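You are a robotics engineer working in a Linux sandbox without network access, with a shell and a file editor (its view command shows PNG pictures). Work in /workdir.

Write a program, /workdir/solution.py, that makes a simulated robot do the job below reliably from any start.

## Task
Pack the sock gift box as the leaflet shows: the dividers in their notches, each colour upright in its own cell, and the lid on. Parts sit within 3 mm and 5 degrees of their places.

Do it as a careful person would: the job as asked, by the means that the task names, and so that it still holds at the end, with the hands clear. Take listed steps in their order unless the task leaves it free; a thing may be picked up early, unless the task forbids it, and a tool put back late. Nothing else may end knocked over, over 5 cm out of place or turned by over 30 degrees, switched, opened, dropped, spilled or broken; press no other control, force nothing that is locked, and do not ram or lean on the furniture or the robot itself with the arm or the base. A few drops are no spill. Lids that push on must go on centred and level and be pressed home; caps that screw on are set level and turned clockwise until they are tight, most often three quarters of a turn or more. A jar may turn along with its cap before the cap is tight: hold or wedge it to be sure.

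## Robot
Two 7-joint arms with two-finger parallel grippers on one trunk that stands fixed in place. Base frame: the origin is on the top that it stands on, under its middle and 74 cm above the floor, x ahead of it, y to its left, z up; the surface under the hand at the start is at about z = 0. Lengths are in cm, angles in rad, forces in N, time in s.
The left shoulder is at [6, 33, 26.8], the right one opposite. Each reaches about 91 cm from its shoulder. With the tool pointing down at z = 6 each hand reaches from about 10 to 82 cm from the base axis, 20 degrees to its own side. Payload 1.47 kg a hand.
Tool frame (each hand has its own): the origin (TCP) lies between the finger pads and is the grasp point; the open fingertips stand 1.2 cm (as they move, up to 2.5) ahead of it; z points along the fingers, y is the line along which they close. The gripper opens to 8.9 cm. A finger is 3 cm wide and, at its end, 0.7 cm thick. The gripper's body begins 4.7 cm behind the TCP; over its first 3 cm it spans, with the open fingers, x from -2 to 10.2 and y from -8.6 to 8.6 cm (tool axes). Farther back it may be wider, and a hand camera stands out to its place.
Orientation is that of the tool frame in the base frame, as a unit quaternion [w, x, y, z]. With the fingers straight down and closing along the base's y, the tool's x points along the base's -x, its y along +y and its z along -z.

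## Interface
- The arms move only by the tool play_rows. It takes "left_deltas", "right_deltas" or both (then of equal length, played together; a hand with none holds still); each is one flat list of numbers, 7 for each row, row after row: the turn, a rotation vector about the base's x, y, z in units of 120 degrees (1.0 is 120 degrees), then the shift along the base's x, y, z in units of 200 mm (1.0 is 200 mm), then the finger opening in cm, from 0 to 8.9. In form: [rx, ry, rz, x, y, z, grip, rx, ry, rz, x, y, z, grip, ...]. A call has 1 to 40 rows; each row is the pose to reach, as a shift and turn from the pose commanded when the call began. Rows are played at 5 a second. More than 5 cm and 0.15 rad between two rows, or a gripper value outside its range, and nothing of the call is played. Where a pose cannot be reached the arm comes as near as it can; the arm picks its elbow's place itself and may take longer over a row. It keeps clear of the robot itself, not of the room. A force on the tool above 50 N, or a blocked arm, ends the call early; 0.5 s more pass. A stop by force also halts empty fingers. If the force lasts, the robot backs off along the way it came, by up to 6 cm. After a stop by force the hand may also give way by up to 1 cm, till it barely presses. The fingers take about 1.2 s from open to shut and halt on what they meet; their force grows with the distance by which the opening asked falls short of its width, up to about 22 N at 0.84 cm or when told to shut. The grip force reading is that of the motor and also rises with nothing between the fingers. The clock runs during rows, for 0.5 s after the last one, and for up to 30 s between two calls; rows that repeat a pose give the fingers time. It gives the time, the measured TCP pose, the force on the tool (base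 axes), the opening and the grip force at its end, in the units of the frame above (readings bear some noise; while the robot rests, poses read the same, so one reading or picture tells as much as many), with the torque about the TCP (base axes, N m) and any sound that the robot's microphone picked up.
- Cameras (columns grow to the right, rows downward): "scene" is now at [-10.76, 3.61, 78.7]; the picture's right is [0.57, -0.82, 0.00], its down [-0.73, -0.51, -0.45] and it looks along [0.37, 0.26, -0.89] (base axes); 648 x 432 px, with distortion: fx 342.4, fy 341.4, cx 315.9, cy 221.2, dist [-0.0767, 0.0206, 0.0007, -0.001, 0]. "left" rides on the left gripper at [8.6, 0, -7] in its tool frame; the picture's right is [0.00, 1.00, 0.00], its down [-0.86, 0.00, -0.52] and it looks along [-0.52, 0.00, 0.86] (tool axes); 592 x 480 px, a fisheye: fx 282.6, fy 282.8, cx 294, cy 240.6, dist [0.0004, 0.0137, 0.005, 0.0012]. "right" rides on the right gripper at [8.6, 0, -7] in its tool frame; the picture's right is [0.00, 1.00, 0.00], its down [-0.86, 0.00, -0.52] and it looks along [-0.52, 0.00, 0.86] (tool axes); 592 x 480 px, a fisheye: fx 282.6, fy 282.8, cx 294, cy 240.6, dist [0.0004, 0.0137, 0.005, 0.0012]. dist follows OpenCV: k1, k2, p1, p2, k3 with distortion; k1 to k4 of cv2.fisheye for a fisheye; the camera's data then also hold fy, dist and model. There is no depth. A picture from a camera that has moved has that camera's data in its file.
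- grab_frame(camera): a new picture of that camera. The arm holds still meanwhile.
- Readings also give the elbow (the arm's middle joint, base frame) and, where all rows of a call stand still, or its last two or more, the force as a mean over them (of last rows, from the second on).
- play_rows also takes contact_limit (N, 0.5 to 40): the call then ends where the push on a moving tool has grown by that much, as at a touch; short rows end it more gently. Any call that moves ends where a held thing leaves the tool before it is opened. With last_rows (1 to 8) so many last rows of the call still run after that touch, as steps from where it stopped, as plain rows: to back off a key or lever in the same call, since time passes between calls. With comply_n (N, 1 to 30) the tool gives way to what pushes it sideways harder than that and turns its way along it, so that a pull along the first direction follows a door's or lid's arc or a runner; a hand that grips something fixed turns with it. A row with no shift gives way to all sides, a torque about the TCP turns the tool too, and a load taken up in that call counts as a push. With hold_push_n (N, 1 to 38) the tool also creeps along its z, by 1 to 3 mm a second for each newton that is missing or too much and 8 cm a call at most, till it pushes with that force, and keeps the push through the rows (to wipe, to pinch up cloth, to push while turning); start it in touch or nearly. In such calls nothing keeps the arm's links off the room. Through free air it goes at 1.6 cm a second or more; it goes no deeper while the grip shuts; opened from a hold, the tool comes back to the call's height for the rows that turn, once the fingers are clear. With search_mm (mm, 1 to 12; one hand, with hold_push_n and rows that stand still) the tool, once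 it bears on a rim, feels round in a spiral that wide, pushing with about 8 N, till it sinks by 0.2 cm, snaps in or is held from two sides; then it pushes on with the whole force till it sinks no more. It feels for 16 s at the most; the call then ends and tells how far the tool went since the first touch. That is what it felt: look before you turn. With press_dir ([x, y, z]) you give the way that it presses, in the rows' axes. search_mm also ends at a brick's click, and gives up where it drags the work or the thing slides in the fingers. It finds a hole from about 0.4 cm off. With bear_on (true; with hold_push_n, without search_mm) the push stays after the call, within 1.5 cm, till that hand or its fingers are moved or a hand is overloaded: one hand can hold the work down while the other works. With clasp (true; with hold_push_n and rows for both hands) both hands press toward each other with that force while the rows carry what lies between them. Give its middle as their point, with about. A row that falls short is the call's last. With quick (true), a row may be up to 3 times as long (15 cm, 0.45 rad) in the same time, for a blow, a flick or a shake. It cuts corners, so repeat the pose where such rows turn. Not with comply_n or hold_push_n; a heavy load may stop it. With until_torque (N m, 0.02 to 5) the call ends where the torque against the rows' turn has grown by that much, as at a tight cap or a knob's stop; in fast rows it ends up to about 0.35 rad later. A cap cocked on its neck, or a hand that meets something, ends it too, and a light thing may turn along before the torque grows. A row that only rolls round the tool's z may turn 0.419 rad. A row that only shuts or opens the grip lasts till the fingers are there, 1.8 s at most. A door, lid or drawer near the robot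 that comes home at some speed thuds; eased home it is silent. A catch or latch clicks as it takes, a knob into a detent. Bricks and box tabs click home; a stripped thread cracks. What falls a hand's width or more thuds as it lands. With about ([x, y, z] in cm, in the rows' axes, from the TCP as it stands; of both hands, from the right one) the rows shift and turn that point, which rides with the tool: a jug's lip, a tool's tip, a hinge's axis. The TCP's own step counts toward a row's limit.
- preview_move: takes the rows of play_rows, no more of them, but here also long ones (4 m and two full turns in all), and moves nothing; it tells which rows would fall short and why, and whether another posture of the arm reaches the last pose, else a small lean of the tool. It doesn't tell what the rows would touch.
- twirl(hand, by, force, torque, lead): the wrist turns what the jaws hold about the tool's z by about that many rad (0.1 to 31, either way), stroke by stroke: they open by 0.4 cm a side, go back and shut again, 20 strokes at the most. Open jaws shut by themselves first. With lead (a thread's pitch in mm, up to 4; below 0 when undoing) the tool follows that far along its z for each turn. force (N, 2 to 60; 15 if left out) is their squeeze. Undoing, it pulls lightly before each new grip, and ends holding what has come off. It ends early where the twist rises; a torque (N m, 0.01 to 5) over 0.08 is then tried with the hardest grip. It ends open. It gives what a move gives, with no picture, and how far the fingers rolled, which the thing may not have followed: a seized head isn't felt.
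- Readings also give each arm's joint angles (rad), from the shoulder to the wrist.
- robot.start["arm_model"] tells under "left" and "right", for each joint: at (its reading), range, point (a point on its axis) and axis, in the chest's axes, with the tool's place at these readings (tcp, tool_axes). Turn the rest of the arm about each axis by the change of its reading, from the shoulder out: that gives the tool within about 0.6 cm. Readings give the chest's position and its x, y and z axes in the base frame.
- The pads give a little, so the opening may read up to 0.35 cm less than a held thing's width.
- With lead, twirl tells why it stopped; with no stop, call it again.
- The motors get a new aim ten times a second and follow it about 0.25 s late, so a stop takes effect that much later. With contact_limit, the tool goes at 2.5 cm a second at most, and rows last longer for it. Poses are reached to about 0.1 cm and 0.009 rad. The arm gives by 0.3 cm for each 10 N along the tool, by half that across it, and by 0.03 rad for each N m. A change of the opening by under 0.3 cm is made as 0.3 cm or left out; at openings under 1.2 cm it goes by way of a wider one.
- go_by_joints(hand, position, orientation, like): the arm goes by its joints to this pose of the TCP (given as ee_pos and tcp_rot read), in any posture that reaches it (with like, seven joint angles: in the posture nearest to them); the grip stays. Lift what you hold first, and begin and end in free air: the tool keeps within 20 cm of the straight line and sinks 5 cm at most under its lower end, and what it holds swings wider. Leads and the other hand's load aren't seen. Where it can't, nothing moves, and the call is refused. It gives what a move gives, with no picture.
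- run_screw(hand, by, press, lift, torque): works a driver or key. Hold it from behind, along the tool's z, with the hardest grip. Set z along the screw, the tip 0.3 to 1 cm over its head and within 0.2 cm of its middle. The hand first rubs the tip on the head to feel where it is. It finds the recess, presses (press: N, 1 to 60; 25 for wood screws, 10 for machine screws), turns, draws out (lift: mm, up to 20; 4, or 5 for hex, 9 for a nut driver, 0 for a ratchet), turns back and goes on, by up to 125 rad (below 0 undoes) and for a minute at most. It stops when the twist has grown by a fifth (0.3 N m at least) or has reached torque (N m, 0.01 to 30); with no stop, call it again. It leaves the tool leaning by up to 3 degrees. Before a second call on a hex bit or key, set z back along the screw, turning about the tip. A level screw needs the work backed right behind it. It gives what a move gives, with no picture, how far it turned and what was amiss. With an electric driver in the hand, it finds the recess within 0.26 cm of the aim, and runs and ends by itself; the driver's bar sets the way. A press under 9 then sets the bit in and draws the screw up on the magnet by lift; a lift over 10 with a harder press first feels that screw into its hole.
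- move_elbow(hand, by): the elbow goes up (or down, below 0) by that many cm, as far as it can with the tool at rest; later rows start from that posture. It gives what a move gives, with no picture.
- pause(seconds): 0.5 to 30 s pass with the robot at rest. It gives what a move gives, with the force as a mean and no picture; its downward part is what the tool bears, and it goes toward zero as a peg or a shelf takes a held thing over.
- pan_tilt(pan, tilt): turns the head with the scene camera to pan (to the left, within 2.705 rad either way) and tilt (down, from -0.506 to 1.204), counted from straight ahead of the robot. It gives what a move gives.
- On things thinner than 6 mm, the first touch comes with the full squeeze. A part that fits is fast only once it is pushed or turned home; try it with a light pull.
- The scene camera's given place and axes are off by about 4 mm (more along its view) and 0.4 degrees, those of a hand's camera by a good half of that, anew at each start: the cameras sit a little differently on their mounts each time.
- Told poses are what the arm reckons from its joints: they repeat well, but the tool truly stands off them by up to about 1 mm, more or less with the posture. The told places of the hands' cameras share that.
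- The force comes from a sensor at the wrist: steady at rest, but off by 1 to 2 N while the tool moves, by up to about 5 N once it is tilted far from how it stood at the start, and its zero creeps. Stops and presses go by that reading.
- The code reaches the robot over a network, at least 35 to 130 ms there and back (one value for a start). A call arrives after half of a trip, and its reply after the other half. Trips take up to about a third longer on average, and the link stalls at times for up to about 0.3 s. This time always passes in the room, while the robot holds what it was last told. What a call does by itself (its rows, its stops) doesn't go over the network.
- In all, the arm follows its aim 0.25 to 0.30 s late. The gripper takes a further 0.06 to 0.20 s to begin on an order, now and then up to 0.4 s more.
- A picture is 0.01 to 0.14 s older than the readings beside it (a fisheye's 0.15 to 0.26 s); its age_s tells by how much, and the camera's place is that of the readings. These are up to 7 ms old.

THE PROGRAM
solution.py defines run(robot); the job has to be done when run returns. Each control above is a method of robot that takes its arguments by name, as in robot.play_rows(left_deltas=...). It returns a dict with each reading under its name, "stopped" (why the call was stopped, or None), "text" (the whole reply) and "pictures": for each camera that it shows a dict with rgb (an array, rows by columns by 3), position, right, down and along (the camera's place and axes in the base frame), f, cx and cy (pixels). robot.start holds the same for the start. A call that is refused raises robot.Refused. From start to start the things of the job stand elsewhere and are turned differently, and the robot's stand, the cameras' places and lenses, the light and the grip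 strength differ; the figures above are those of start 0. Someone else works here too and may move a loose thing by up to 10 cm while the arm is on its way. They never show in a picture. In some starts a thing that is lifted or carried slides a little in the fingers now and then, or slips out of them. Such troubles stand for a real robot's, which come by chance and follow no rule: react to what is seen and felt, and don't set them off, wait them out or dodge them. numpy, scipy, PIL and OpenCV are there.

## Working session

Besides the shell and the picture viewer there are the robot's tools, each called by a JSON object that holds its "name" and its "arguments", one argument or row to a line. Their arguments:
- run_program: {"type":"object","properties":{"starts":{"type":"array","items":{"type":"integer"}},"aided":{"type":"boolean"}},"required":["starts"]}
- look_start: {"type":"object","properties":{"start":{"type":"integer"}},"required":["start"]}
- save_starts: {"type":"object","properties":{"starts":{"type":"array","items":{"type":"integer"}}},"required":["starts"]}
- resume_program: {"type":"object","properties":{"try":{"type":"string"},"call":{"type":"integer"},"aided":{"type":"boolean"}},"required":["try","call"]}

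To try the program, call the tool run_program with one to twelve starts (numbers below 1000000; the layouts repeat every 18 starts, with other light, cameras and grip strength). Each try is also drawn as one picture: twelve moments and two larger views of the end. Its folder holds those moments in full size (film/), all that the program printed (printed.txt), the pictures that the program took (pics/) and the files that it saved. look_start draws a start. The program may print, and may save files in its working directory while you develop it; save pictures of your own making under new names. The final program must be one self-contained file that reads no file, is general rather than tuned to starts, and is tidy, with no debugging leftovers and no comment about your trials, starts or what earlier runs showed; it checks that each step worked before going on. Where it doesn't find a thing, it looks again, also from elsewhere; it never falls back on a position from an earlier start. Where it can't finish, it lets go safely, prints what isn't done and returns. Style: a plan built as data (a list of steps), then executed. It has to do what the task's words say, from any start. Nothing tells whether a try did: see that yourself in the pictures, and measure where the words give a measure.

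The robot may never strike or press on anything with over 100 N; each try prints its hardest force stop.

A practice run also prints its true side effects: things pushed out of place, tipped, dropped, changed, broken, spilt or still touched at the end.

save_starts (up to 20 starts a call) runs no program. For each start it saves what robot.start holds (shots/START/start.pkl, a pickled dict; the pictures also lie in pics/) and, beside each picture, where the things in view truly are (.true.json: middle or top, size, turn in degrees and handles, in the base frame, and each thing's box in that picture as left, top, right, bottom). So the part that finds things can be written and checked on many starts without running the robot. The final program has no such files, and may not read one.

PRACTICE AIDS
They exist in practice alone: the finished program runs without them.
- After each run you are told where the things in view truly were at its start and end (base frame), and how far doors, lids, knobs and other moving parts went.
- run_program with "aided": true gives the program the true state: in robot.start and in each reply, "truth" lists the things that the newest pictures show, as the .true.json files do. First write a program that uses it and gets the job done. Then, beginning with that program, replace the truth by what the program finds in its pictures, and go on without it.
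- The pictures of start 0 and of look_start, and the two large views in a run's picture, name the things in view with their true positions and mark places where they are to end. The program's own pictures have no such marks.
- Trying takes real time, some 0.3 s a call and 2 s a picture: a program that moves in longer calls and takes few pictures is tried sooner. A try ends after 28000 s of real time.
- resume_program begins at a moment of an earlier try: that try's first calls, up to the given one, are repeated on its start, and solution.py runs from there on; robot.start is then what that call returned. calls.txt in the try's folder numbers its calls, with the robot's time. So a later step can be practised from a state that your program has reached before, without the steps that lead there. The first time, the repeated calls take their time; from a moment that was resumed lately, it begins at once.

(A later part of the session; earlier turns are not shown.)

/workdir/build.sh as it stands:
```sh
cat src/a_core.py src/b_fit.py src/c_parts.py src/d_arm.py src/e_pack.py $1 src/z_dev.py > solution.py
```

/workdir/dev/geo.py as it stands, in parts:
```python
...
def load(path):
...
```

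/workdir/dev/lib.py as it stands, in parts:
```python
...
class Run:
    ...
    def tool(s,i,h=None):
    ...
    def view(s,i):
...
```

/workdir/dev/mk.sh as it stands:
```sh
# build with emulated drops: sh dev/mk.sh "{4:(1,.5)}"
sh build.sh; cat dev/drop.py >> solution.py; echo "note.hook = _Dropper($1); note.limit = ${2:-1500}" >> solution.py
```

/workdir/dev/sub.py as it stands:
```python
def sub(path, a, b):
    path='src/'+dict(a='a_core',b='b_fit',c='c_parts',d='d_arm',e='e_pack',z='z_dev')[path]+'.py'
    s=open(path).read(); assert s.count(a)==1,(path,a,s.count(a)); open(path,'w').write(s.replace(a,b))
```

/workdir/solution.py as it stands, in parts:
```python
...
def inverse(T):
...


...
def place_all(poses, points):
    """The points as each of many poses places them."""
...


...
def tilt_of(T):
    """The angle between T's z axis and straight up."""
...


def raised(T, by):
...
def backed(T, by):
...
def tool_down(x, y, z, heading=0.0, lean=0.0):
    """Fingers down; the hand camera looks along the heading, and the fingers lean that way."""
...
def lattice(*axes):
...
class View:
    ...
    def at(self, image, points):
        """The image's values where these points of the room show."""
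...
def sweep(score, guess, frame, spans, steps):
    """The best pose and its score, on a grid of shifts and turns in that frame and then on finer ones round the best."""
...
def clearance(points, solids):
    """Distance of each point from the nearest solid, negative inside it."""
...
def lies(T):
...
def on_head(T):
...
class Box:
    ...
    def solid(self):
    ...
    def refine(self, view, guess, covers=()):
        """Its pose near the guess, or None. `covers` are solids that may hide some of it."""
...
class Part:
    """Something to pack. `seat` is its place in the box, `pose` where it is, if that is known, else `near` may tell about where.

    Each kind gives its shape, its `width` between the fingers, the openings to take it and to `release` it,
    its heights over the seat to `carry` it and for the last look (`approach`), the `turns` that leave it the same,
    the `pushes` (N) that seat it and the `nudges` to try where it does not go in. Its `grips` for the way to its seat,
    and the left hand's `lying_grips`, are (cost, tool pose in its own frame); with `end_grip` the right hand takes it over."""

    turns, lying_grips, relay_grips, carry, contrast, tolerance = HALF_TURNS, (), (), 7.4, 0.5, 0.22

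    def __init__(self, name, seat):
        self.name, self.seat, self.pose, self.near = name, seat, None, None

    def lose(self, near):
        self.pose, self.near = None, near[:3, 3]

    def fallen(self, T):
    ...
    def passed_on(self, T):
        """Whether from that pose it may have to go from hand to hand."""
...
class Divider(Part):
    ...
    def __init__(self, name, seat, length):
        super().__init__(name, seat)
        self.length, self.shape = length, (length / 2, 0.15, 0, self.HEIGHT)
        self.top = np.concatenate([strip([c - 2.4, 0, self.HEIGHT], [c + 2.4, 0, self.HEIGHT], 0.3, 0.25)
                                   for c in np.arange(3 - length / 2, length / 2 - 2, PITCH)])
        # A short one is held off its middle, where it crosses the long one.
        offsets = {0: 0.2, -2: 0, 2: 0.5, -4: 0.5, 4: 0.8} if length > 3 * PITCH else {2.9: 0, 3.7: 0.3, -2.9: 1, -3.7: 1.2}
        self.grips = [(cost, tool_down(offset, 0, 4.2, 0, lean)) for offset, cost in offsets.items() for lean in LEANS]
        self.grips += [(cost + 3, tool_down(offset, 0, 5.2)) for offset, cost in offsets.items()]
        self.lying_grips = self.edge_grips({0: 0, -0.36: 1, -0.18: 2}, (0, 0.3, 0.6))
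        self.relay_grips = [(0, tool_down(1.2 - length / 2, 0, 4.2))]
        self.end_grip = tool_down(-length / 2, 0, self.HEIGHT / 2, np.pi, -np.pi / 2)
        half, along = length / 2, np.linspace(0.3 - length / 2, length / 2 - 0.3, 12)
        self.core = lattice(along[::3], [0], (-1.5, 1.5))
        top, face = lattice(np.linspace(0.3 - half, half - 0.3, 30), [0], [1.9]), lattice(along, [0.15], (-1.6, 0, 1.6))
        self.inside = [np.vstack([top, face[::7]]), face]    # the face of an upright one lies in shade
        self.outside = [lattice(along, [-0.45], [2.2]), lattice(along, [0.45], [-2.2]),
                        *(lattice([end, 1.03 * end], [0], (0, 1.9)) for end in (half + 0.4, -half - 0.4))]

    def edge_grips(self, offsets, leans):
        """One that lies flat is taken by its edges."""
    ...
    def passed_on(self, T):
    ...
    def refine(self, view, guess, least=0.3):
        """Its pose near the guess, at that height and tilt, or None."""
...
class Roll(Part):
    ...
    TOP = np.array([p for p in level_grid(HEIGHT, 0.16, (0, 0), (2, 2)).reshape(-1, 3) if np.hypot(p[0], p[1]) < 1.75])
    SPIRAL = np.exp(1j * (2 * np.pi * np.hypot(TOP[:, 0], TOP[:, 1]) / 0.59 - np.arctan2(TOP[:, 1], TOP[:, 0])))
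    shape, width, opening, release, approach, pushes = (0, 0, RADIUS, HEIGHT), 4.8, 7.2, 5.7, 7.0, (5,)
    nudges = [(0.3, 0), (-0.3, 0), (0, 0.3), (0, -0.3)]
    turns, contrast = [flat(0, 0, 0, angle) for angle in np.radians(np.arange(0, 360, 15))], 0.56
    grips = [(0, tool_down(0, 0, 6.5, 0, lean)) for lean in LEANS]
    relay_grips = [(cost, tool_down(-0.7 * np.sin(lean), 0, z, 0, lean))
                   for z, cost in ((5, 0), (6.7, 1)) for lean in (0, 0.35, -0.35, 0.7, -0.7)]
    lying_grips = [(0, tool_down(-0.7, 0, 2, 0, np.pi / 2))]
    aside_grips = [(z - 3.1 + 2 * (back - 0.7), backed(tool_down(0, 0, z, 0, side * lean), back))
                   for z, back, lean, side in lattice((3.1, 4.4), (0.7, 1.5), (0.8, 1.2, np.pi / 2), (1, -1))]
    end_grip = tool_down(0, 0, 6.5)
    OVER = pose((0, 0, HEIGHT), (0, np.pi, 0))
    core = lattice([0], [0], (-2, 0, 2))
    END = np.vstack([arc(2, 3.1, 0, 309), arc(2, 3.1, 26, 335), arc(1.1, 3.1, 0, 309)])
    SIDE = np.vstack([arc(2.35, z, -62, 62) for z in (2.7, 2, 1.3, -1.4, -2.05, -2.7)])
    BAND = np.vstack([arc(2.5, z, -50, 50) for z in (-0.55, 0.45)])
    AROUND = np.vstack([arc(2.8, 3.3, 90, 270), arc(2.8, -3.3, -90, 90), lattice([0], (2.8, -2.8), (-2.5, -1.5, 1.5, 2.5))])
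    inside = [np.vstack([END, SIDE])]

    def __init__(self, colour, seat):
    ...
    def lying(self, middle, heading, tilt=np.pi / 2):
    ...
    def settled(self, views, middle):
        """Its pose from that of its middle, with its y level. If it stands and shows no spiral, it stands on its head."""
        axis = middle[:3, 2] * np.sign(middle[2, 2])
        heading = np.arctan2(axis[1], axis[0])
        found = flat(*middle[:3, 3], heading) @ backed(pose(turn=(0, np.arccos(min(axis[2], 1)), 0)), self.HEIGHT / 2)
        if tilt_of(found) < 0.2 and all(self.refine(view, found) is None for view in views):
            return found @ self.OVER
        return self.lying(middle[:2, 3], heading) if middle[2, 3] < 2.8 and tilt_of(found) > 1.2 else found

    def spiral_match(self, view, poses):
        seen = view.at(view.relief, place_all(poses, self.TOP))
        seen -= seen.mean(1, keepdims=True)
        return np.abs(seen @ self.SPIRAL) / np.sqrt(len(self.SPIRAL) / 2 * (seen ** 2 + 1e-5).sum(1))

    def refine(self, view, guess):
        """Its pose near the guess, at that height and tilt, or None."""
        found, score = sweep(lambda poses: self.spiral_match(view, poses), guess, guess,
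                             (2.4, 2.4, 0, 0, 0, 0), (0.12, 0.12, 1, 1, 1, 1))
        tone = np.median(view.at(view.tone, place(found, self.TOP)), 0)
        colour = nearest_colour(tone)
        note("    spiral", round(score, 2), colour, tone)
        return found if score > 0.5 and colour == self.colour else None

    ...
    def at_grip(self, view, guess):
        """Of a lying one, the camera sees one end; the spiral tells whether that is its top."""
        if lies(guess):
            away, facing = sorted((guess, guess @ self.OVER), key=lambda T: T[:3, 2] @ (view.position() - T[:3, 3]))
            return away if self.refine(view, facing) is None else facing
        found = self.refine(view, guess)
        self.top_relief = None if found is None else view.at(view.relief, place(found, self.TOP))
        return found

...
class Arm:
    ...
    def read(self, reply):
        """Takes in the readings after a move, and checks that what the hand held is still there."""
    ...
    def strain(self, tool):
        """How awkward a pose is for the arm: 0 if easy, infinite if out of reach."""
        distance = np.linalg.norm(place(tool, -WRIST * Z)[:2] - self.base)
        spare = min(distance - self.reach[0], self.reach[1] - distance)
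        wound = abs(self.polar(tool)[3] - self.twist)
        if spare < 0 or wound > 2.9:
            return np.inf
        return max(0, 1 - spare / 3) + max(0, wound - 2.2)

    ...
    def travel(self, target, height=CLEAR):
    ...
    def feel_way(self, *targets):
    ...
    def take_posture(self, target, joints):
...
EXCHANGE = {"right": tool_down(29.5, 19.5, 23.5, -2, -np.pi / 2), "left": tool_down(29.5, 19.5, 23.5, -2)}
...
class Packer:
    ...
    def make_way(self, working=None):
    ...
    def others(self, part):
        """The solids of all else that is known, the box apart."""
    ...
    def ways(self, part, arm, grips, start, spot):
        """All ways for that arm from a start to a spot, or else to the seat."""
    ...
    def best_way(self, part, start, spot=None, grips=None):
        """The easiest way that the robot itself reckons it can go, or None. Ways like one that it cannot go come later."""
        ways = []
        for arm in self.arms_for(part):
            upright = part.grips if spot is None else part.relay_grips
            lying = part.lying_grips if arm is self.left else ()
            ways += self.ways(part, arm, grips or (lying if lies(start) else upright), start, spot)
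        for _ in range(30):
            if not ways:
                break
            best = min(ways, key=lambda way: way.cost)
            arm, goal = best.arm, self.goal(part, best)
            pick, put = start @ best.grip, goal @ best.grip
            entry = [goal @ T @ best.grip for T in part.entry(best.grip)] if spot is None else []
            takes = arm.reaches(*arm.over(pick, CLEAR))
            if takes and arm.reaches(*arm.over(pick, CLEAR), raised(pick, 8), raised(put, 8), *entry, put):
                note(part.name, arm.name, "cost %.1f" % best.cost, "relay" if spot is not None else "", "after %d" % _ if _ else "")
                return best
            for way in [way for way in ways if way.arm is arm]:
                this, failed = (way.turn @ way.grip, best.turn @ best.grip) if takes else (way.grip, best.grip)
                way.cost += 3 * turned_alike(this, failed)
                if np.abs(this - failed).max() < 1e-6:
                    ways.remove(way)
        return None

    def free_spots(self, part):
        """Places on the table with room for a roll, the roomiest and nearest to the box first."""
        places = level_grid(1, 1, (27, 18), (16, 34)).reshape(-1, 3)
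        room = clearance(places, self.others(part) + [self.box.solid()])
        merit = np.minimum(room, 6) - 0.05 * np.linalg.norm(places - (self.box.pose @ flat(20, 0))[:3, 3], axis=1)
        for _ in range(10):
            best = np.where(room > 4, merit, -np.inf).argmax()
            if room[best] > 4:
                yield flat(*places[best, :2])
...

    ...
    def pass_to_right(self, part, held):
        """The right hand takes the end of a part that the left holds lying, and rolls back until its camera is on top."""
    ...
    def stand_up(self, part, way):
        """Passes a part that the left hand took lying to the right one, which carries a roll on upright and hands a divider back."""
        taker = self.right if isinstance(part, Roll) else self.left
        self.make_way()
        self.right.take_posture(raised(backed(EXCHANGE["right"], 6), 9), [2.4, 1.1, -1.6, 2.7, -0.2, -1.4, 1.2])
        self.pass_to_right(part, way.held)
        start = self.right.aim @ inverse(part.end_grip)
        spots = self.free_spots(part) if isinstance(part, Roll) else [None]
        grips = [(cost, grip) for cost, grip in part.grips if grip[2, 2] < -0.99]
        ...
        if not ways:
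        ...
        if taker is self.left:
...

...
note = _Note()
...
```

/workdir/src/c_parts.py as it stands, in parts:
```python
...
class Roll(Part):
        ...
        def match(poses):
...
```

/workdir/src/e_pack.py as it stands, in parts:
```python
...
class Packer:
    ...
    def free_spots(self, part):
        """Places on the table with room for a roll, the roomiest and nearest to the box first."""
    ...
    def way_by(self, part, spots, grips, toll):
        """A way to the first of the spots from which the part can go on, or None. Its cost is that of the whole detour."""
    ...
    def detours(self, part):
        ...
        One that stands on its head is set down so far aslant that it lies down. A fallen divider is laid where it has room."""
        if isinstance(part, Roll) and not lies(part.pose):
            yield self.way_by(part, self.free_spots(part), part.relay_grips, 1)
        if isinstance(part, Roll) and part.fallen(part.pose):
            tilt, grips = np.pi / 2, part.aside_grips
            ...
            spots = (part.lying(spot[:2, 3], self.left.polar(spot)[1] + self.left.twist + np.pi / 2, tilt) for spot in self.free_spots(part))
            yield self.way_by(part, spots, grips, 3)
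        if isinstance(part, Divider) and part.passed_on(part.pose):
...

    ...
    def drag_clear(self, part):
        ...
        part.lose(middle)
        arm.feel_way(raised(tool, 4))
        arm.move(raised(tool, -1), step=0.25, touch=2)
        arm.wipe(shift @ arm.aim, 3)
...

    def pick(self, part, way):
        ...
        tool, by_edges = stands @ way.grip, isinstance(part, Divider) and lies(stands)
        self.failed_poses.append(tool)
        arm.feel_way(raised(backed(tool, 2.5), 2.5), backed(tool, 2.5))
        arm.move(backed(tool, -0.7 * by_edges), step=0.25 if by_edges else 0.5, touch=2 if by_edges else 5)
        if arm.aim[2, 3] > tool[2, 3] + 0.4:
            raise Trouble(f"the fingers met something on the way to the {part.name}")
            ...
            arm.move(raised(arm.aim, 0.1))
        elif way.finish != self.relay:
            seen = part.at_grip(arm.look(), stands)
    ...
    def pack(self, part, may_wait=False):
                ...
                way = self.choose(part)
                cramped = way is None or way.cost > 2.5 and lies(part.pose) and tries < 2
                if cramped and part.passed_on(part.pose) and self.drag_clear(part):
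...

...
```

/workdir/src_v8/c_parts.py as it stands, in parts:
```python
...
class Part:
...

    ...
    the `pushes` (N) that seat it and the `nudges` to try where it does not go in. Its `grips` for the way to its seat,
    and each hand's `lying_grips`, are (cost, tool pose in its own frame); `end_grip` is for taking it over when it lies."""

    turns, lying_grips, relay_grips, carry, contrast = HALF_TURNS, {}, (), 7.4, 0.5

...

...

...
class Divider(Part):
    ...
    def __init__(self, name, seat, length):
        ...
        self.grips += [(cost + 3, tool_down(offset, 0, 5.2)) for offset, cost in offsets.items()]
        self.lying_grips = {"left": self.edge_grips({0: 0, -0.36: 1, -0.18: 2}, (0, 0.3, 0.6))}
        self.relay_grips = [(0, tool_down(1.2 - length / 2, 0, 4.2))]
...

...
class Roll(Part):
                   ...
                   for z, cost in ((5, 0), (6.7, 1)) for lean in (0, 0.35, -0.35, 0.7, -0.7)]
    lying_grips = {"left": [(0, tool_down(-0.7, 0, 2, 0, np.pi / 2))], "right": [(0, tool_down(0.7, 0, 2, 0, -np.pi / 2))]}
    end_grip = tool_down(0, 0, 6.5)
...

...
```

```bash
cd /workdir && python - <<'E'
exec(open('dev/sub.py').read())
sub('d','''        """How awkward a pose is for the arm: 0 if easy, infinite if out of reach."""''','''        """How awkward a pose is for the arm: 0 if easy, infinite if out of reach. Far to its right, the shoulder nears its stop."""''')
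sub('d','''max(0, wound - 2.2)''','''max(0, wound - 2.2) + max(0, self.base[1] - tool[1, 3] - 27) / 2''')
sub('c','''    aside_grips = [(z - 3.1 + 2 * (back - 0.7), backed(tool_down(0, 0, z, 0, side * lean), back))
                   for z, back, lean, side in lattice((3.1, 4.4), (0.7, 1.5), (0.8, 1.2, np.pi / 2), (1, -1))]
''','''    aside_grips = [(z - 3.1 + 2 * (back - 0.7), backed(tool_down(0, 0, z, 0, side * lean), back))
                   for z, back, lean, side in lattice((3.1, 4.4), (0.7, 1.5), (0.8, 1.2, np.pi / 2), (1, -1))]
    righting_grips = [(0, backed(tool_down(0, 0, z, 0, -lean), 1.2)) for z, lean in lattice((3.3, 4.3), (0.95, 1.1, 1.25))]
''')
sub('e','''        if isinstance(part, Roll) and not lies(part.pose):
            yield self.way_by(part, self.free_spots(part), part.relay_grips, 1)
''','''        if isinstance(part, Roll) and not on_head(part.pose):
            yield self.way_by(part, self.free_spots(part), part.righting_grips if lies(part.pose) else part.relay_grips, 1)
''')
sub('e','''            yield self.way_by(part, spots, grips, 3)''','''            yield self.way_by(part, spots, grips, 5)''')
sub('e','''        elif way.finish != self.relay:''','''        elif way.finish != self.relay or part.passed_on(stands) and not lies(way.spot):''')
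sub('e','''way is None or way.cost > 2.5 and lies(part.pose) and tries < 2''','''way is None or isinstance(part, Divider) and way.cost > 2.5 and lies(part.pose) and tries < 2''')
sub('e','''        arm.feel_way(raised(tool, 4))
''','''        self.failed_poses.append(tool)
        arm.feel_way(raised(tool, 4))
        self.failed_poses.pop()
''')
E
grep -n "def relay" -A6 src/e_pack.py; sh dev/mk.sh "[(range(4,12),4,.05)]" 1400; python -c "import ast;ast.parse(open('/workdir/solution.py').read())"
```

```text
551:    def relay(self, part, way):
552-        self.set_down(way.arm, self.goal(part, way) @ inverse(way.held))
553-        part.pose = way.spot
554-        if isinstance(part, Divider) or part.fallen(way.spot):
555-            part.lose(way.spot)
556-
557-    @staticmethod
```

{"name": "run_program", "arguments": {
  "starts": [93,97,98,99,82,90],
  "aided": true
}}

```text
start 93: the program ran to its end; ended at 1369 s after 671 calls; force stops 0; side effects: none; picture: runs/044_start93/film.png
truly, at the start (base frame, cm): sock box middle [23.2, 15.5, 2.2], turned -95.0 degrees; long divider middle [35.5, 44.6, 3.1], turned -92.0 degrees; short divider middle [25.3, 44.9, 3.1], turned -92.0 degrees; short divider middle [28.7, 44.8, 3.1], turned -92.0 degrees; short divider middle [32.1, 44.7, 3.1], turned -92.0 degrees; red sock roll middle [37.0, -20.8, 3.1], turned -75.0 degrees; orange sock roll middle [9.0, -8.1, 3.1], turned -51.0 degrees; yellow sock roll middle [40.1, -12.5, 3.1], turned 22.0 degrees; green sock roll middle [21.1, -2.5, 3.1], turned 43.0 degrees; white sock roll middle [29.9, -1.4, 3.1], turned 96.0 degrees; blue sock roll middle [42.1, -1.3, 3.1], turned 170.0 degrees; pink sock roll middle [21.3, -12.9, 3.1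], turned 169.0 degrees; purple sock roll middle [30.0, -12.8, 3.1], turned -115.0 degrees; sock box lid middle [40.4, 17.7, 3.2], turned -91.0 degrees; leaflet middle [60.6, 12.4, 13.3], turned -90.0 degrees; slotted block middle [30.4, 44.7, 1.2], turned -92.0 degrees
truly, at the end (base frame, cm): sock box middle [21.9, 15.7, 2.2], turned -95.0 degrees; long divider middle [21.9, 15.7, 2.3], turned -95.0 degrees; short divider middle [22.4, 21.4, 2.3], turned 175.0 degrees; short divider middle [21.4, 9.9, 2.3], turned 175.0 degrees; short divider middle [21.9, 15.6, 2.3], turned 175.0 degrees; red sock roll middle [25.4, 24.0, 3.5], turned -115.0 degrees; orange sock roll middle [25.0, 18.3, 3.5], turned -53.0 degrees; yellow sock roll middle [24.5, 12.5, 3.5], turned 126.0 degrees; green sock roll middle [24.1, 6.7, 3.5], turned 38.0 degrees; white sock roll middle [19.6, 24.6, 3.5], turned 121.0 degrees; blue sock roll middle [19.2, 18.8, 3.5], turned 24.0 degrees; pink sock roll middle [18.8, 13.0, 3.5], turned -132.0 degrees; purple sock roll middle [18.2, 7.2, 3.5], turned -58.0 degrees; sock box lid middle [21.9, 15.7, 6.2], turned -95.0 degrees; taped stock carton middle [58.0, -36.0, 6.5], turned -88.0 degrees; slotted block middle [30.4, 44.7, 1.2], turned -92.0 degrees
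The box is packed and closed.
cpu 83

start 97: the program ran to its end; ended at 1478 s after 732 calls; force stops 0; side effects: none; picture: runs/044_start97/film.png
truly, at the start (base frame, cm): sock box middle [25.0, 21.0, 2.2], turned -97.0 degrees; long divider middle [22.1, 49.5, 3.1], turned -53.0 degrees; short divider middle [14.0, 43.3, 3.1], turned -53.0 degrees; short divider middle [16.7, 45.3, 3.1], turned -53.0 degrees; short divider middle [19.4, 47.4, 3.1], turned -53.0 degrees; red sock roll middle [33.0, -14.2, 3.1], turned -95.0 degrees; orange sock roll middle [21.9, -14.0, 3.1], turned -79.0 degrees; yellow sock roll middle [45.8, -7.0, 3.1], turned 2.0 degrees; green sock roll middle [21.1, 2.8, 3.1], turned 58.0 degrees; white sock roll middle [29.5, 2.0, 3.1], turned 93.0 degrees; blue sock roll middle [42.7, 1.7, 3.1], turned 121.0 degrees; pink sock roll middle [14.0, -6.6, 3.1], turned -143.0 degrees; purple sock roll middle [30.0, -6.5, 3.1], turned -121.0 degrees; sock box lid middle [41.9, 20.9, 3.2], turned -93.0 degrees; leaflet middle [61.3, 20.3, 13.3], turned -90.0 degrees; slotted block middle [18.0, 46.4, 1.2], turned -53.0 degrees
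truly, at the end (base frame, cm): sock box middle [23.9, 20.9, 2.2], turned -97.0 degrees; long divider middle [24.0, 20.8, 2.3], turned -97.0 degrees; short divider middle [23.3, 15.1, 2.3], turned 173.0 degrees; short divider middle [24.0, 20.8, 2.3], turned 173.0 degrees; short divider middle [24.7, 26.6, 2.3], turned 173.0 degrees; red sock roll middle [28.0, 29.1, 3.5], turned -39.0 degrees; orange sock roll middle [27.2, 23.3, 3.5], turned 19.0 degrees; yellow sock roll middle [26.5, 17.6, 3.5], turned 31.0 degrees; green sock roll middle [25.7, 11.8, 3.5], turned 44.0 degrees; white sock roll middle [22.2, 29.9, 3.5], turned -124.0 degrees; blue sock roll middle [21.5, 24.1, 3.5], turned 114.0 degrees; pink sock roll middle [20.8, 18.4, 3.5], turned -151.0 degrees; purple sock roll middle [20.1, 12.6, 3.5], turned -92.0 degrees; sock box lid middle [23.9, 20.8, 6.2], turned -97.0 degrees; slotted block middle [18.1, 46.4, 1.2], turned -53.0 degrees; taped stock carton middle [58.0, -31.0, 6.5], turned -88.0 degrees
The box is packed and closed.
cpu 116

start 98: the program ran to its end; ended at 1232 s after 866 calls; force stops 0; side effects: none; picture: runs/044_start98/film.png
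truly, at the start (base frame, cm): sock box middle [25.2, 23.9, 2.2], turned -90.0 degrees; long divider middle [24.5, 52.2, 3.1], turned -111.0 degrees; short divider middle [15.0, 55.8, 3.1], turned -111.0 degrees; short divider middle [18.2, 54.6, 3.1], turned -111.0 degrees; short divider middle [21.4, 53.4, 3.1], turned -111.0 degrees; red sock roll middle [36.5, -10.5, 3.1], turned -94.0 degrees; orange sock roll middle [17.3, -13.4, 3.1], turned -69.0 degrees; yellow sock roll middle [43.8, -1.4, 3.1], turned -4.0 degrees; green sock roll middle [11.9, 10.5, 3.1], turned 69.0 degrees; white sock roll middle [24.5, 6.5, 3.1], turned 94.0 degrees; blue sock roll middle [44.4, 12.5, 3.1], turned 119.0 degrees; pink sock roll middle [32.2, 6.7, 3.1], turned -173.0 degrees; purple sock roll middle [26.7, -4.9, 3.1], turned -97.0 degrees; sock box lid middle [40.9, 31.9, 3.2], turned -87.0 degrees; leaflet middle [60.6, 18.8, 13.3], turned -89.0 degrees; slotted block middle [19.8, 54.0, 1.2], turned -111.0 degrees
truly, at the end (base frame, cm): sock box middle [24.2, 23.6, 2.2], turned -89.0 degrees; long divider middle [24.2, 23.6, 2.3], turned 91.0 degrees; short divider middle [24.1, 29.4, 2.3], turned -179.0 degrees; short divider middle [24.2, 23.6, 2.3], turned -179.0 degrees; short divider middle [24.3, 17.8, 2.3], turned -179.0 degrees; red sock roll middle [27.1, 32.3, 3.5], turned -49.0 degrees; orange sock roll middle [27.0, 26.5, 3.5], turned -39.0 degrees; yellow sock roll middle [27.2, 20.7, 3.5], turned -3.0 degrees; green sock roll middle [27.2, 14.9, 3.5], turned 54.0 degrees; white sock roll middle [23.9, 4.0, 2.4], turned -83.0 degrees; blue sock roll middle [44.4, 12.5, 3.1], turned 119.0 degrees; pink sock roll middle [32.2, 6.7, 3.1], turned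 -173.0 degrees; purple sock roll middle [26.7, -4.9, 3.1], turned -97.0 degrees; sock box lid middle [40.9, 31.9, 3.2], turned -87.0 degrees; slotted block middle [20.0, 53.9, 1.2], turned -110.0 degrees; taped stock carton middle [58.0, -26.0, 6.5], turned -88.0 degrees
Stopped: the white roll is not between the fingers as expected. Not done: stand the white roll in its cell; stand the blue roll in its cell; stand the pink roll in its cell; stand the purple roll in its cell; see that every roll stands in its cell; put the lid on; take the hands clear.
cpu 168

start 99: the program ran to its end; ended at 1352 s after 644 calls; force stops 0; side effects: none; picture: runs/044_start99/film.png
truly, at the start (base frame, cm): sock box middle [24.8, 21.5, 2.2], turned -92.0 degrees; long divider middle [33.2, 49.3, 3.1], turned -117.0 degrees; short divider middle [24.0, 53.9, 3.1], turned -117.0 degrees; short divider middle [27.1, 52.3, 3.1], turned -117.0 degrees; short divider middle [30.1, 50.8, 3.1], turned -117.0 degrees; red sock roll middle [30.3, -16.5, 3.1], turned -116.0 degrees; orange sock roll middle [19.0, -14.9, 3.1], turned -44.0 degrees; yellow sock roll middle [38.8, -6.8, 3.1], turned 6.0 degrees; green sock roll middle [21.8, 3.0, 3.1], turned 62.0 degrees; white sock roll middle [30.0, 1.5, 3.1], turned 98.0 degrees; blue sock roll middle [41.7, 1.5, 3.1], turned 149.0 degrees; pink sock roll middle [18.4, -6.0, 3.1], turned -131.0 degrees; purple sock roll middle [27.7, -7.8, 3.1], turned -108.0 degrees; sock box lid middle [41.8, 19.9, 3.2], turned -83.0 degrees; gift box middle [60.0, 71.0, 14.0], turned -82.0 degrees; leaflet middle [62.6, 18.1, 13.3], turned -90.0 degrees
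truly, at the end (base frame, cm): sock box middle [23.9, 21.2, 2.2], turned -92.0 degrees; long divider middle [23.9, 21.2, 2.3], turned -92.0 degrees; short divider middle [24.1, 27.0, 2.3], turned 178.0 degrees; short divider middle [23.9, 21.2, 2.3], turned 178.0 degrees; short divider middle [23.7, 15.4, 2.3], turned 178.0 degrees; red sock roll middle [27.1, 29.8, 3.5], turned -72.0 degrees; orange sock roll middle [26.9, 24.0, 3.5], turned -13.0 degrees; yellow sock roll middle [26.6, 18.2, 3.5], turned 34.0 degrees; green sock roll middle [26.5, 12.3, 3.5], turned 62.0 degrees; white sock roll middle [21.3, 29.9, 3.5], turned 86.0 degrees; blue sock roll middle [21.1, 24.2, 3.5], turned 126.0 degrees; pink sock roll middle [20.9, 18.4, 3.5], turned -118.0 degrees; purple sock roll middle [20.8, 12.6, 3.5], turned -80.0 degrees; sock box lid middle [23.9, 21.3, 6.2], turned -92.0 degrees; slotted block middle [28.6, 51.6, 1.2], turned -117.0 degrees; taped stock carton middle [58.0, -31.0, 6.5], turned -88.0 degrees
The box is packed and closed.
cpu 126

start 82: the program ran to its end; ended at 2174 s after 1281 calls; force stops 0; side effects: none; picture: runs/044_start82/film.png
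truly, at the start (base frame, cm): sock box middle [26.2, 20.3, 2.2], turned -98.0 degrees; long divider middle [37.6, 52.2, 3.1], turned -66.0 degrees; short divider middle [28.3, 48.0, 3.1], turned -66.0 degrees; short divider middle [31.4, 49.4, 3.1], turned -66.0 degrees; short divider middle [34.5, 50.8, 3.1], turned -66.0 degrees; red sock roll middle [33.5, -16.0, 3.1], turned -91.0 degrees; orange sock roll middle [12.4, -12.4, 3.1], turned -42.0 degrees; yellow sock roll middle [43.1, -8.2, 3.1], turned -1.0 degrees; green sock roll middle [10.4, 3.4, 3.1], turned 72.0 degrees; white sock roll middle [26.7, 1.9, 3.1], turned 95.0 degrees; blue sock roll middle [42.6, 2.5, 3.1], turned 173.0 degrees; pink sock roll middle [22.3, -5.3, 3.1], turned 167.0 degrees; purple sock roll middle [30.3, -6.9, 3.1], turned -138.0 degrees; sock box lid middle [42.6, 20.8, 3.2], turned -90.0 degrees; leaflet middle [61.3, 21.7, 13.3], turned -88.0 degrees; slotted block middle [33.0, 50.1, 1.2], turned -66.0 degrees
truly, at the end (base frame, cm): sock box middle [25.2, 19.7, 2.2], turned -97.0 degrees; long divider middle [25.2, 19.7, 2.3], turned -97.0 degrees; short divider middle [26.0, 25.5, 2.3], turned 173.0 degrees; short divider middle [25.3, 19.7, 2.3], turned 173.0 degrees; short divider middle [24.5, 13.9, 2.3], turned 173.0 degrees; red sock roll middle [29.1, 28.0, 3.5], turned -54.0 degrees; orange sock roll middle [28.4, 22.2, 3.5], turned 17.0 degrees; yellow sock roll middle [27.7, 16.4, 3.5], turned 21.0 degrees; green sock roll middle [27.0, 10.6, 3.5], turned 109.0 degrees; white sock roll middle [23.5, 28.7, 3.5], turned 146.0 degrees; blue sock roll middle [22.7, 23.0, 3.5], turned 109.0 degrees; pink sock roll middle [22.0, 17.2, 3.5], turned 175.0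 degrees; purple sock roll middle [21.3, 11.4, 3.5], turned -115.0 degrees; sock box lid middle [25.1, 19.7, 6.2], turned -97.0 degrees; taped stock carton middle [58.0, -31.0, 6.5], turned -88.0 degrees; slotted block middle [33.0, 50.1, 1.2], turned -66.0 degrees
The box is packed and closed.
cpu 284

start 90: the program ran to its end; ended at 1583 s after 762 calls; force stops 0; side effects: none; picture: runs/044_start90/film.png
truly, at the start (base frame, cm): sock box middle [24.7, 30.0, 2.2], turned -92.0 degrees; long divider middle [22.4, 62.0, 3.1], turned -57.0 degrees; short divider middle [13.9, 56.4, 3.1], turned -57.0 degrees; short divider middle [16.7, 58.3, 3.1], turned -57.0 degrees; short divider middle [19.6, 60.1, 3.1], turned -57.0 degrees; red sock roll middle [33.8, -7.6, 3.1], turned -63.0 degrees; orange sock roll middle [18.1, -6.3, 3.1], turned -25.0 degrees; yellow sock roll middle [38.0, 1.1, 3.1], turned 19.0 degrees; green sock roll middle [11.6, 21.7, 3.1], turned 77.0 degrees; white sock roll middle [26.2, 11.9, 3.1], turned 93.0 degrees; blue sock roll middle [39.0, 12.3, 3.1], turned 144.0 degrees; pink sock roll middle [16.8, 4.1, 3.1], turned 166.0 degrees; purple sock roll middle [25.2, 3.9, 3.1], turned -109.0 degrees; sock box lid middle [40.7, 31.1, 3.2], turned -89.0 degrees; slotted block middle [18.1, 59.2, 1.2], turned -57.0 degrees; taped stock carton middle [58.0, -21.0, 6.5], turned -88.0 degrees
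truly, at the end (base frame, cm): sock box middle [23.8, 29.6, 2.2], turned -92.0 degrees; long divider middle [23.8, 29.6, 2.3], turned -92.0 degrees; short divider middle [24.0, 35.3, 2.3], turned 178.0 degrees; short divider middle [23.8, 29.5, 2.3], turned 178.0 degrees; short divider middle [23.6, 23.7, 2.3], turned 178.0 degrees; red sock roll middle [27.1, 38.1, 3.5], turned 33.0 degrees; orange sock roll middle [26.8, 32.4, 3.5], turned -12.0 degrees; yellow sock roll middle [26.5, 26.6, 3.5], turned 46.0 degrees; green sock roll middle [26.5, 20.6, 3.5], turned 109.0 degrees; white sock roll middle [21.2, 38.4, 3.5], turned 152.0 degrees; blue sock roll middle [21.0, 32.5, 3.5], turned 145.0 degrees; pink sock roll middle [20.8, 26.8, 3.5], turned 166.0 degrees; purple sock roll middle [20.7, 21.1, 3.5], turned -96.0 degrees; sock box lid middle [23.8, 29.5, 6.2], turned -92.0 degrees; slotted block middle [18.2, 59.2, 1.2], turned -57.0 degrees; taped stock carton middle [58.0, -21.0, 6.5], turned -88.0 degrees
The box is packed and closed.
cpu 102
```

```bash
cd /workdir && cat > dev/story.sh <<'E'
# sh dev/story.sh 044_start98 FROM LINES
echo "== $1"; grep -E "STOP|TROUBLE|FAILED|SEEK|DROP |DRAG|at grip|LAY|SLIP|WAIT$4" runs/$1/notes.txt | awk -v a=$2 '$1>=a' | sed "s/ roll//; s/truth/T/; s/  */ /g; s/SEEK [a-z ]* \[[^]]*\]/SEEK/; s/[][(),']//g; s/divider//; s/between the fingers as expected/at grip/; /slipped from/d; s/TROUBLE the/TR/" | uniq -f1 | awk '!($2=="SEEK"&&p=="SEEK"){print l} {l=$0;p=$2} END{print l}' | head -$3 | cut -c1-90
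E
sh dev/story.sh 044_start98 500 28; sh dev/story.sh 044_start82 380 70
```

```text
== 044_start98

532 LAY None 9.9 relay 34.4 relay
537 at grip -0. -0. 6.2
537 TR white is not at grip
572 LAY 9.2 stand_up None 15.2 relay
577 at grip  0. -0. 6.2
577 TR white is not at grip
672 LAY None 12.9 relay 37.4 relay
677 at grip -0. -0. 6.2
677 TR white is not at grip
712 LAY 12.2 stand_up None 18.2 relay
717 at grip 0. 0. 6.2
717 TR white is not at grip
809 LAY None 15.9 relay 40.4 relay
814 at grip  0. -0. 6.2
814 TR white is not at grip
849 LAY 15.2 stand_up None 21.2 relay
854 at grip  0. -0. 6.2
854 TR white is not at grip
854 FAILED stand the white in its cell
== 044_start82

399 DROP white 1 5 25.34 22.79 14.29
400 SLIP white right 25.34 22.79 14.29
430 SEEK 22.88 23.1  3.33 174 T 22.9 23.3 3.5 34.0 180
470 LAY None 20.4 relay
501 SEEK 27.08 -0.67 2.4  90 T 27.2 -0.6 2.4 100.0 90
540 LAY None None None
540 DRAG 4. 2. right 0.0
565 SEEK 29.72 0.66 2.4  90 T 29.8 0.7 2.4 101.0 90
591 LAY None None 17.4 relay
622 SEEK 17.07 2.07 2.4  90 T 17.1 2.1 2.4 85.0 90
635 LAY 9.3 stand_up 7.4 relay 14.8 relay
683 DROP blue 1 6 25.51 21.15 14.27
684 SLIP blue right 25.51 21.15 14.27
716 SEEK 35.38 14.25 2.4  90 T 35.5 14.3 2.4 91.0 90
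802 LAY None None 21.7 relay
833 SEEK 37.12 -2.18 2.4  90 T 37.0 -2.2 2.4 -74.0 90
892 LAY None None 15.8 relay
929 SEEK 17.1  1.89 2.4  90 T 17.2 2.0 2.4 84.0 90
1028 LAY None None 19.6 relay
1059 SEEK 37.06 -1.99 2.4  90 T 37.0 -2.0 2.4 -74.0 90
1118 LAY None None 15.8 relay
1151 SEEK 17.12 1.99 2.4  90 T 17.2 2.0 2.4 84.0 90
1164 LAY 9.3 stand_up 8.4 relay 14.8 relay
```

```bash
cd /workdir && grep -E "^(537|577) " runs/044_start98/notes.txt | cut -c1-100; python - <<'E'
exec(open('dev/sub.py').read())
sub('c','''    righting_grips = [(0, backed(tool_down(0, 0, z, 0, -lean), 1.2)) for z, lean in lattice((3.3, 4.3), (0.95, 1.1, 1.25))]
''','')
sub('e','''        if isinstance(part, Roll) and not on_head(part.pose):
            yield self.way_by(part, self.free_spots(part), part.righting_grips if lies(part.pose) else part.relay_grips, 1)
''','''        if isinstance(part, Roll) and not lies(part.pose):
            yield self.way_by(part, self.free_spots(part), part.relay_grips, 1)
''')
sub('e','''        elif way.finish != self.relay or part.passed_on(stands) and not lies(way.spot):''','''        elif way.finish != self.relay:''')
sub('c','''    lying_grips = [(0, tool_down(-0.7, 0, 2, 0, np.pi / 2))]''','''    lying_grips = {"left": [(0, tool_down(-0.7, 0, 2, 0, np.pi / 2))], "right": [(0, tool_down(0.7, 0, 2, 0, -np.pi / 2))]}''')
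sub('c','''        self.lying_grips = self.edge_grips({0: 0, -0.36: 1, -0.18: 2}, (0, 0.3, 0.6))''','''        self.lying_grips = {"left": self.edge_grips({0: 0, -0.36: 1, -0.18: 2}, (0, 0.3, 0.6))}''')
sub('c','''HALF_TURNS, (), (), 7.4''','''HALF_TURNS, {}, (), 7.4''')
sub('c','''and the left hand's `lying_grips`''','''and each hand's `lying_grips`''')
sub('e','''            lying = part.lying_grips if arm is self.left else ()
            ways += self.ways(part, arm, grips or (lying if lies(start) else upright), start, spot)''','''            ways += self.ways(part, arm, grips or (part.lying_grips.get(arm.name, ()) if lies(start) else upright), start, spot)''')
sub('e','''room = clearance(places, self.others(part) + [self.box.solid()])''','''room = clearance(places, self.others(part) + self.rack + [self.box.solid()])''')
sub('e','''        """Passes a part that the left hand took lying to the right one, which carries a roll on upright and hands a divider back."""
        taker = self.right if isinstance(part, Roll) else self.left
        self.make_way()
        self.right.take_posture(raised(backed(EXCHANGE["right"], 6), 9), [2.4, 1.1, -1.6, 2.7, -0.2, -1.4, 1.2])
        self.pass_to_right(part, way.held)
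        start = self.right.aim @ inverse(part.end_grip)
''','''        """Passes a part that was taken lying to the other hand, which carries a roll on upright and hands a divider back."""
        taker = self.right if isinstance(part, Roll) and way.arm is self.left else self.left
        self.make_way()
        self.right.take_posture(raised(backed(EXCHANGE["right"], 6), 9), [2.4, 1.1, -1.6, 2.7, -0.2, -1.4, 1.2])
        if way.arm is self.left:
            self.pass_to_right(part, way.held)
        else:
            self.right.travel(EXCHANGE["right"])
        start = self.right.aim @ (inverse(part.end_grip) if way.arm is self.left else way.held)
''')
sub('c','''        return self.lying(middle[:2, 3], heading) if middle[2, 3] < 2.8 and tilt_of(found) > 1.2 else found''',
'''        if middle[2, 3] > 2.8 or tilt_of(found) < 1.2:
            return found
        turned = self.near is not None and (self.near - middle[:3, 3]) @ axis > 0
        return self.lying(middle[:2, 3], heading + np.pi * turned)''')
sub('c','''If it stands and shows no spiral, it stands on its head."""''','''If it stands and shows no spiral, it stands on its head.
        If it lies, its underside is taken to be the end `near` which that was last known to be."""''')
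E
sh dev/mk.sh "[(range(4,12),4,.05)]" 1400; python -c "import ast;ast.parse(open('/workdir/solution.py').read())"
```

```text
537     spiral 0.35 white [-0.18 -0.17 -0.76]
537   at grip [-0.  -0.   6.2]
537 TROUBLE the white roll is not between the fingers as expected
577     spiral 0.52 white [-0.16 -0.15 -0.54]
577   at grip [ 0.  -0.   6.2]
577 TROUBLE the white roll is not between the fingers as expected
```

```bash
cd /workdir && cat > dev/ag.py <<'E'
import glob,pickle,numpy as np,re
S=[]
for d in sorted(glob.glob('runs/03[5-9]*')+glob.glob('runs/04[1-9]*')):
    try: log=pickle.load(open(d+'/log.pkl','rb')); L=open(d+'/notes.txt').read().split('\n')
    except Exception: continue
    for l in L:
        m=re.match(r'(\d+) +spiral ([\d.]+) (\w+)',l)
        if m:
            i=int(m[1]); n,kw,r=log[i]
            if n=='grab_frame' and kw['camera']!='scene' and r[kw['camera']+'_ee_pos'][2]<4.2: S.append((float(m[2]),m[3][:2],kw['camera'][0]))
print(' '.join(f'{s:.2f}{c}{a}' for s,c,a in sorted(S)))
E
python dev/ag.py
```

```text
Traceback (most recent call last):
  File "/workdir/dev/ag.py", line 10, in <module>
    if n=='grab_frame' and kw['camera']!='scene' and r[kw['camera']+'_ee_pos'][2]<4.2: S.append((float(m[2]),m[3][:2],kw['camera'][0]))
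                                                     ~^^^^^^^^^^^^^^^^^^^^^^^^
KeyError: 'right_ee_pos'
```

```bash
cd /workdir && sed -i "s/r\[kw\['camera'\]+'_ee_pos'\]\[2\]<4.2/r['pictures'][kw['camera']]['position'][2]<12.5/" dev/ag.py && python dev/ag.py
```

```text
0.19whr 0.21pil 0.24bll 0.24rel 0.25blr 0.25grl 0.25rer 0.25rer 0.26rer 0.26whl 0.27grl 0.27rel 0.27rer 0.27yel 0.28bll 0.28bll 0.28bll 0.28grl 0.28pul 0.28pul 0.28rel 0.29bll 0.29yel 0.30bll 0.30blr 0.30pil 0.30whl 0.30whl 0.30whl 0.31pil 0.31pul 0.31rer 0.32whl 0.33whl 0.35whl 0.42yel 0.44yel 0.47rel 0.52whl 0.53whl 0.54whl 0.54whl 0.55whl 0.55whr 0.57whl 0.68bll 0.69bll 0.69blr 0.70pul 0.73bll 0.73grl 0.73rel 0.74rel 0.74whr 0.78rer 0.79grl 0.79rer 0.79rer 0.80orr 0.80whr 0.81orr 0.81orr 0.81pir 0.81rer 0.81rer 0.82grl 0.82orr 0.82pir 0.82pir 0.83orr 0.83pir 0.83whr 0.84orr 0.84orr 0.84orr 0.84orr 0.84orr 0.85orr 0.85orr 0.85orr 0.85orr 0.85orr
```

```bash
cd /workdir && python - <<'E'
exec(open('dev/sub.py').read())
sub('c','''    def spiral_match(self, view, poses):
        seen = view.at(view.relief, place_all(poses, self.TOP))
        seen -= seen.mean(1, keepdims=True)
        return np.abs(seen @ self.SPIRAL) / np.sqrt(len(self.SPIRAL) / 2 * (seen ** 2 + 1e-5).sum(1))
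''','''    def spiral(self, view, guess):
        """The pose near the guess at which its top looks most like the spiral, and how much, from 0 to 1."""
        def match(poses):
            seen = view.at(view.relief, place_all(poses, self.TOP))
            seen -= seen.mean(1, keepdims=True)
            return np.abs(seen @ self.SPIRAL) / np.sqrt(len(self.SPIRAL) / 2 * (seen ** 2 + 1e-5).sum(1))

        return sweep(match, guess, guess, (2.4, 2.4, 0, 0, 0, 0), (0.12, 0.12, 1, 1, 1, 1))
''')
sub('c','''        found, score = sweep(lambda poses: self.spiral_match(view, poses), guess, guess,
                             (2.4, 2.4, 0, 0, 0, 0), (0.12, 0.12, 1, 1, 1, 1))
''','''        found, score = self.spiral(view, guess)
''')
sub('c','''            return away if self.refine(view, facing) is None else facing''','''            note("    end %.2f" % self.spiral(view, facing)[1])
            return facing if self.spiral(view, facing)[1] > 0.39 else away''')
sub('c','''all(self.refine(view, found) is None for view in views)''','''all(self.spiral(view, found)[1] < 0.45 for view in views)''')
E
grep -n spiral_match src/*.py dev/*.py | cut -c1-80; sh dev/mk.sh "[(range(4,12),4,.05)]" 1400; python -c "import ast;ast.parse(open('/workdir/solution.py').read())"
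```

```text
(no output)
```

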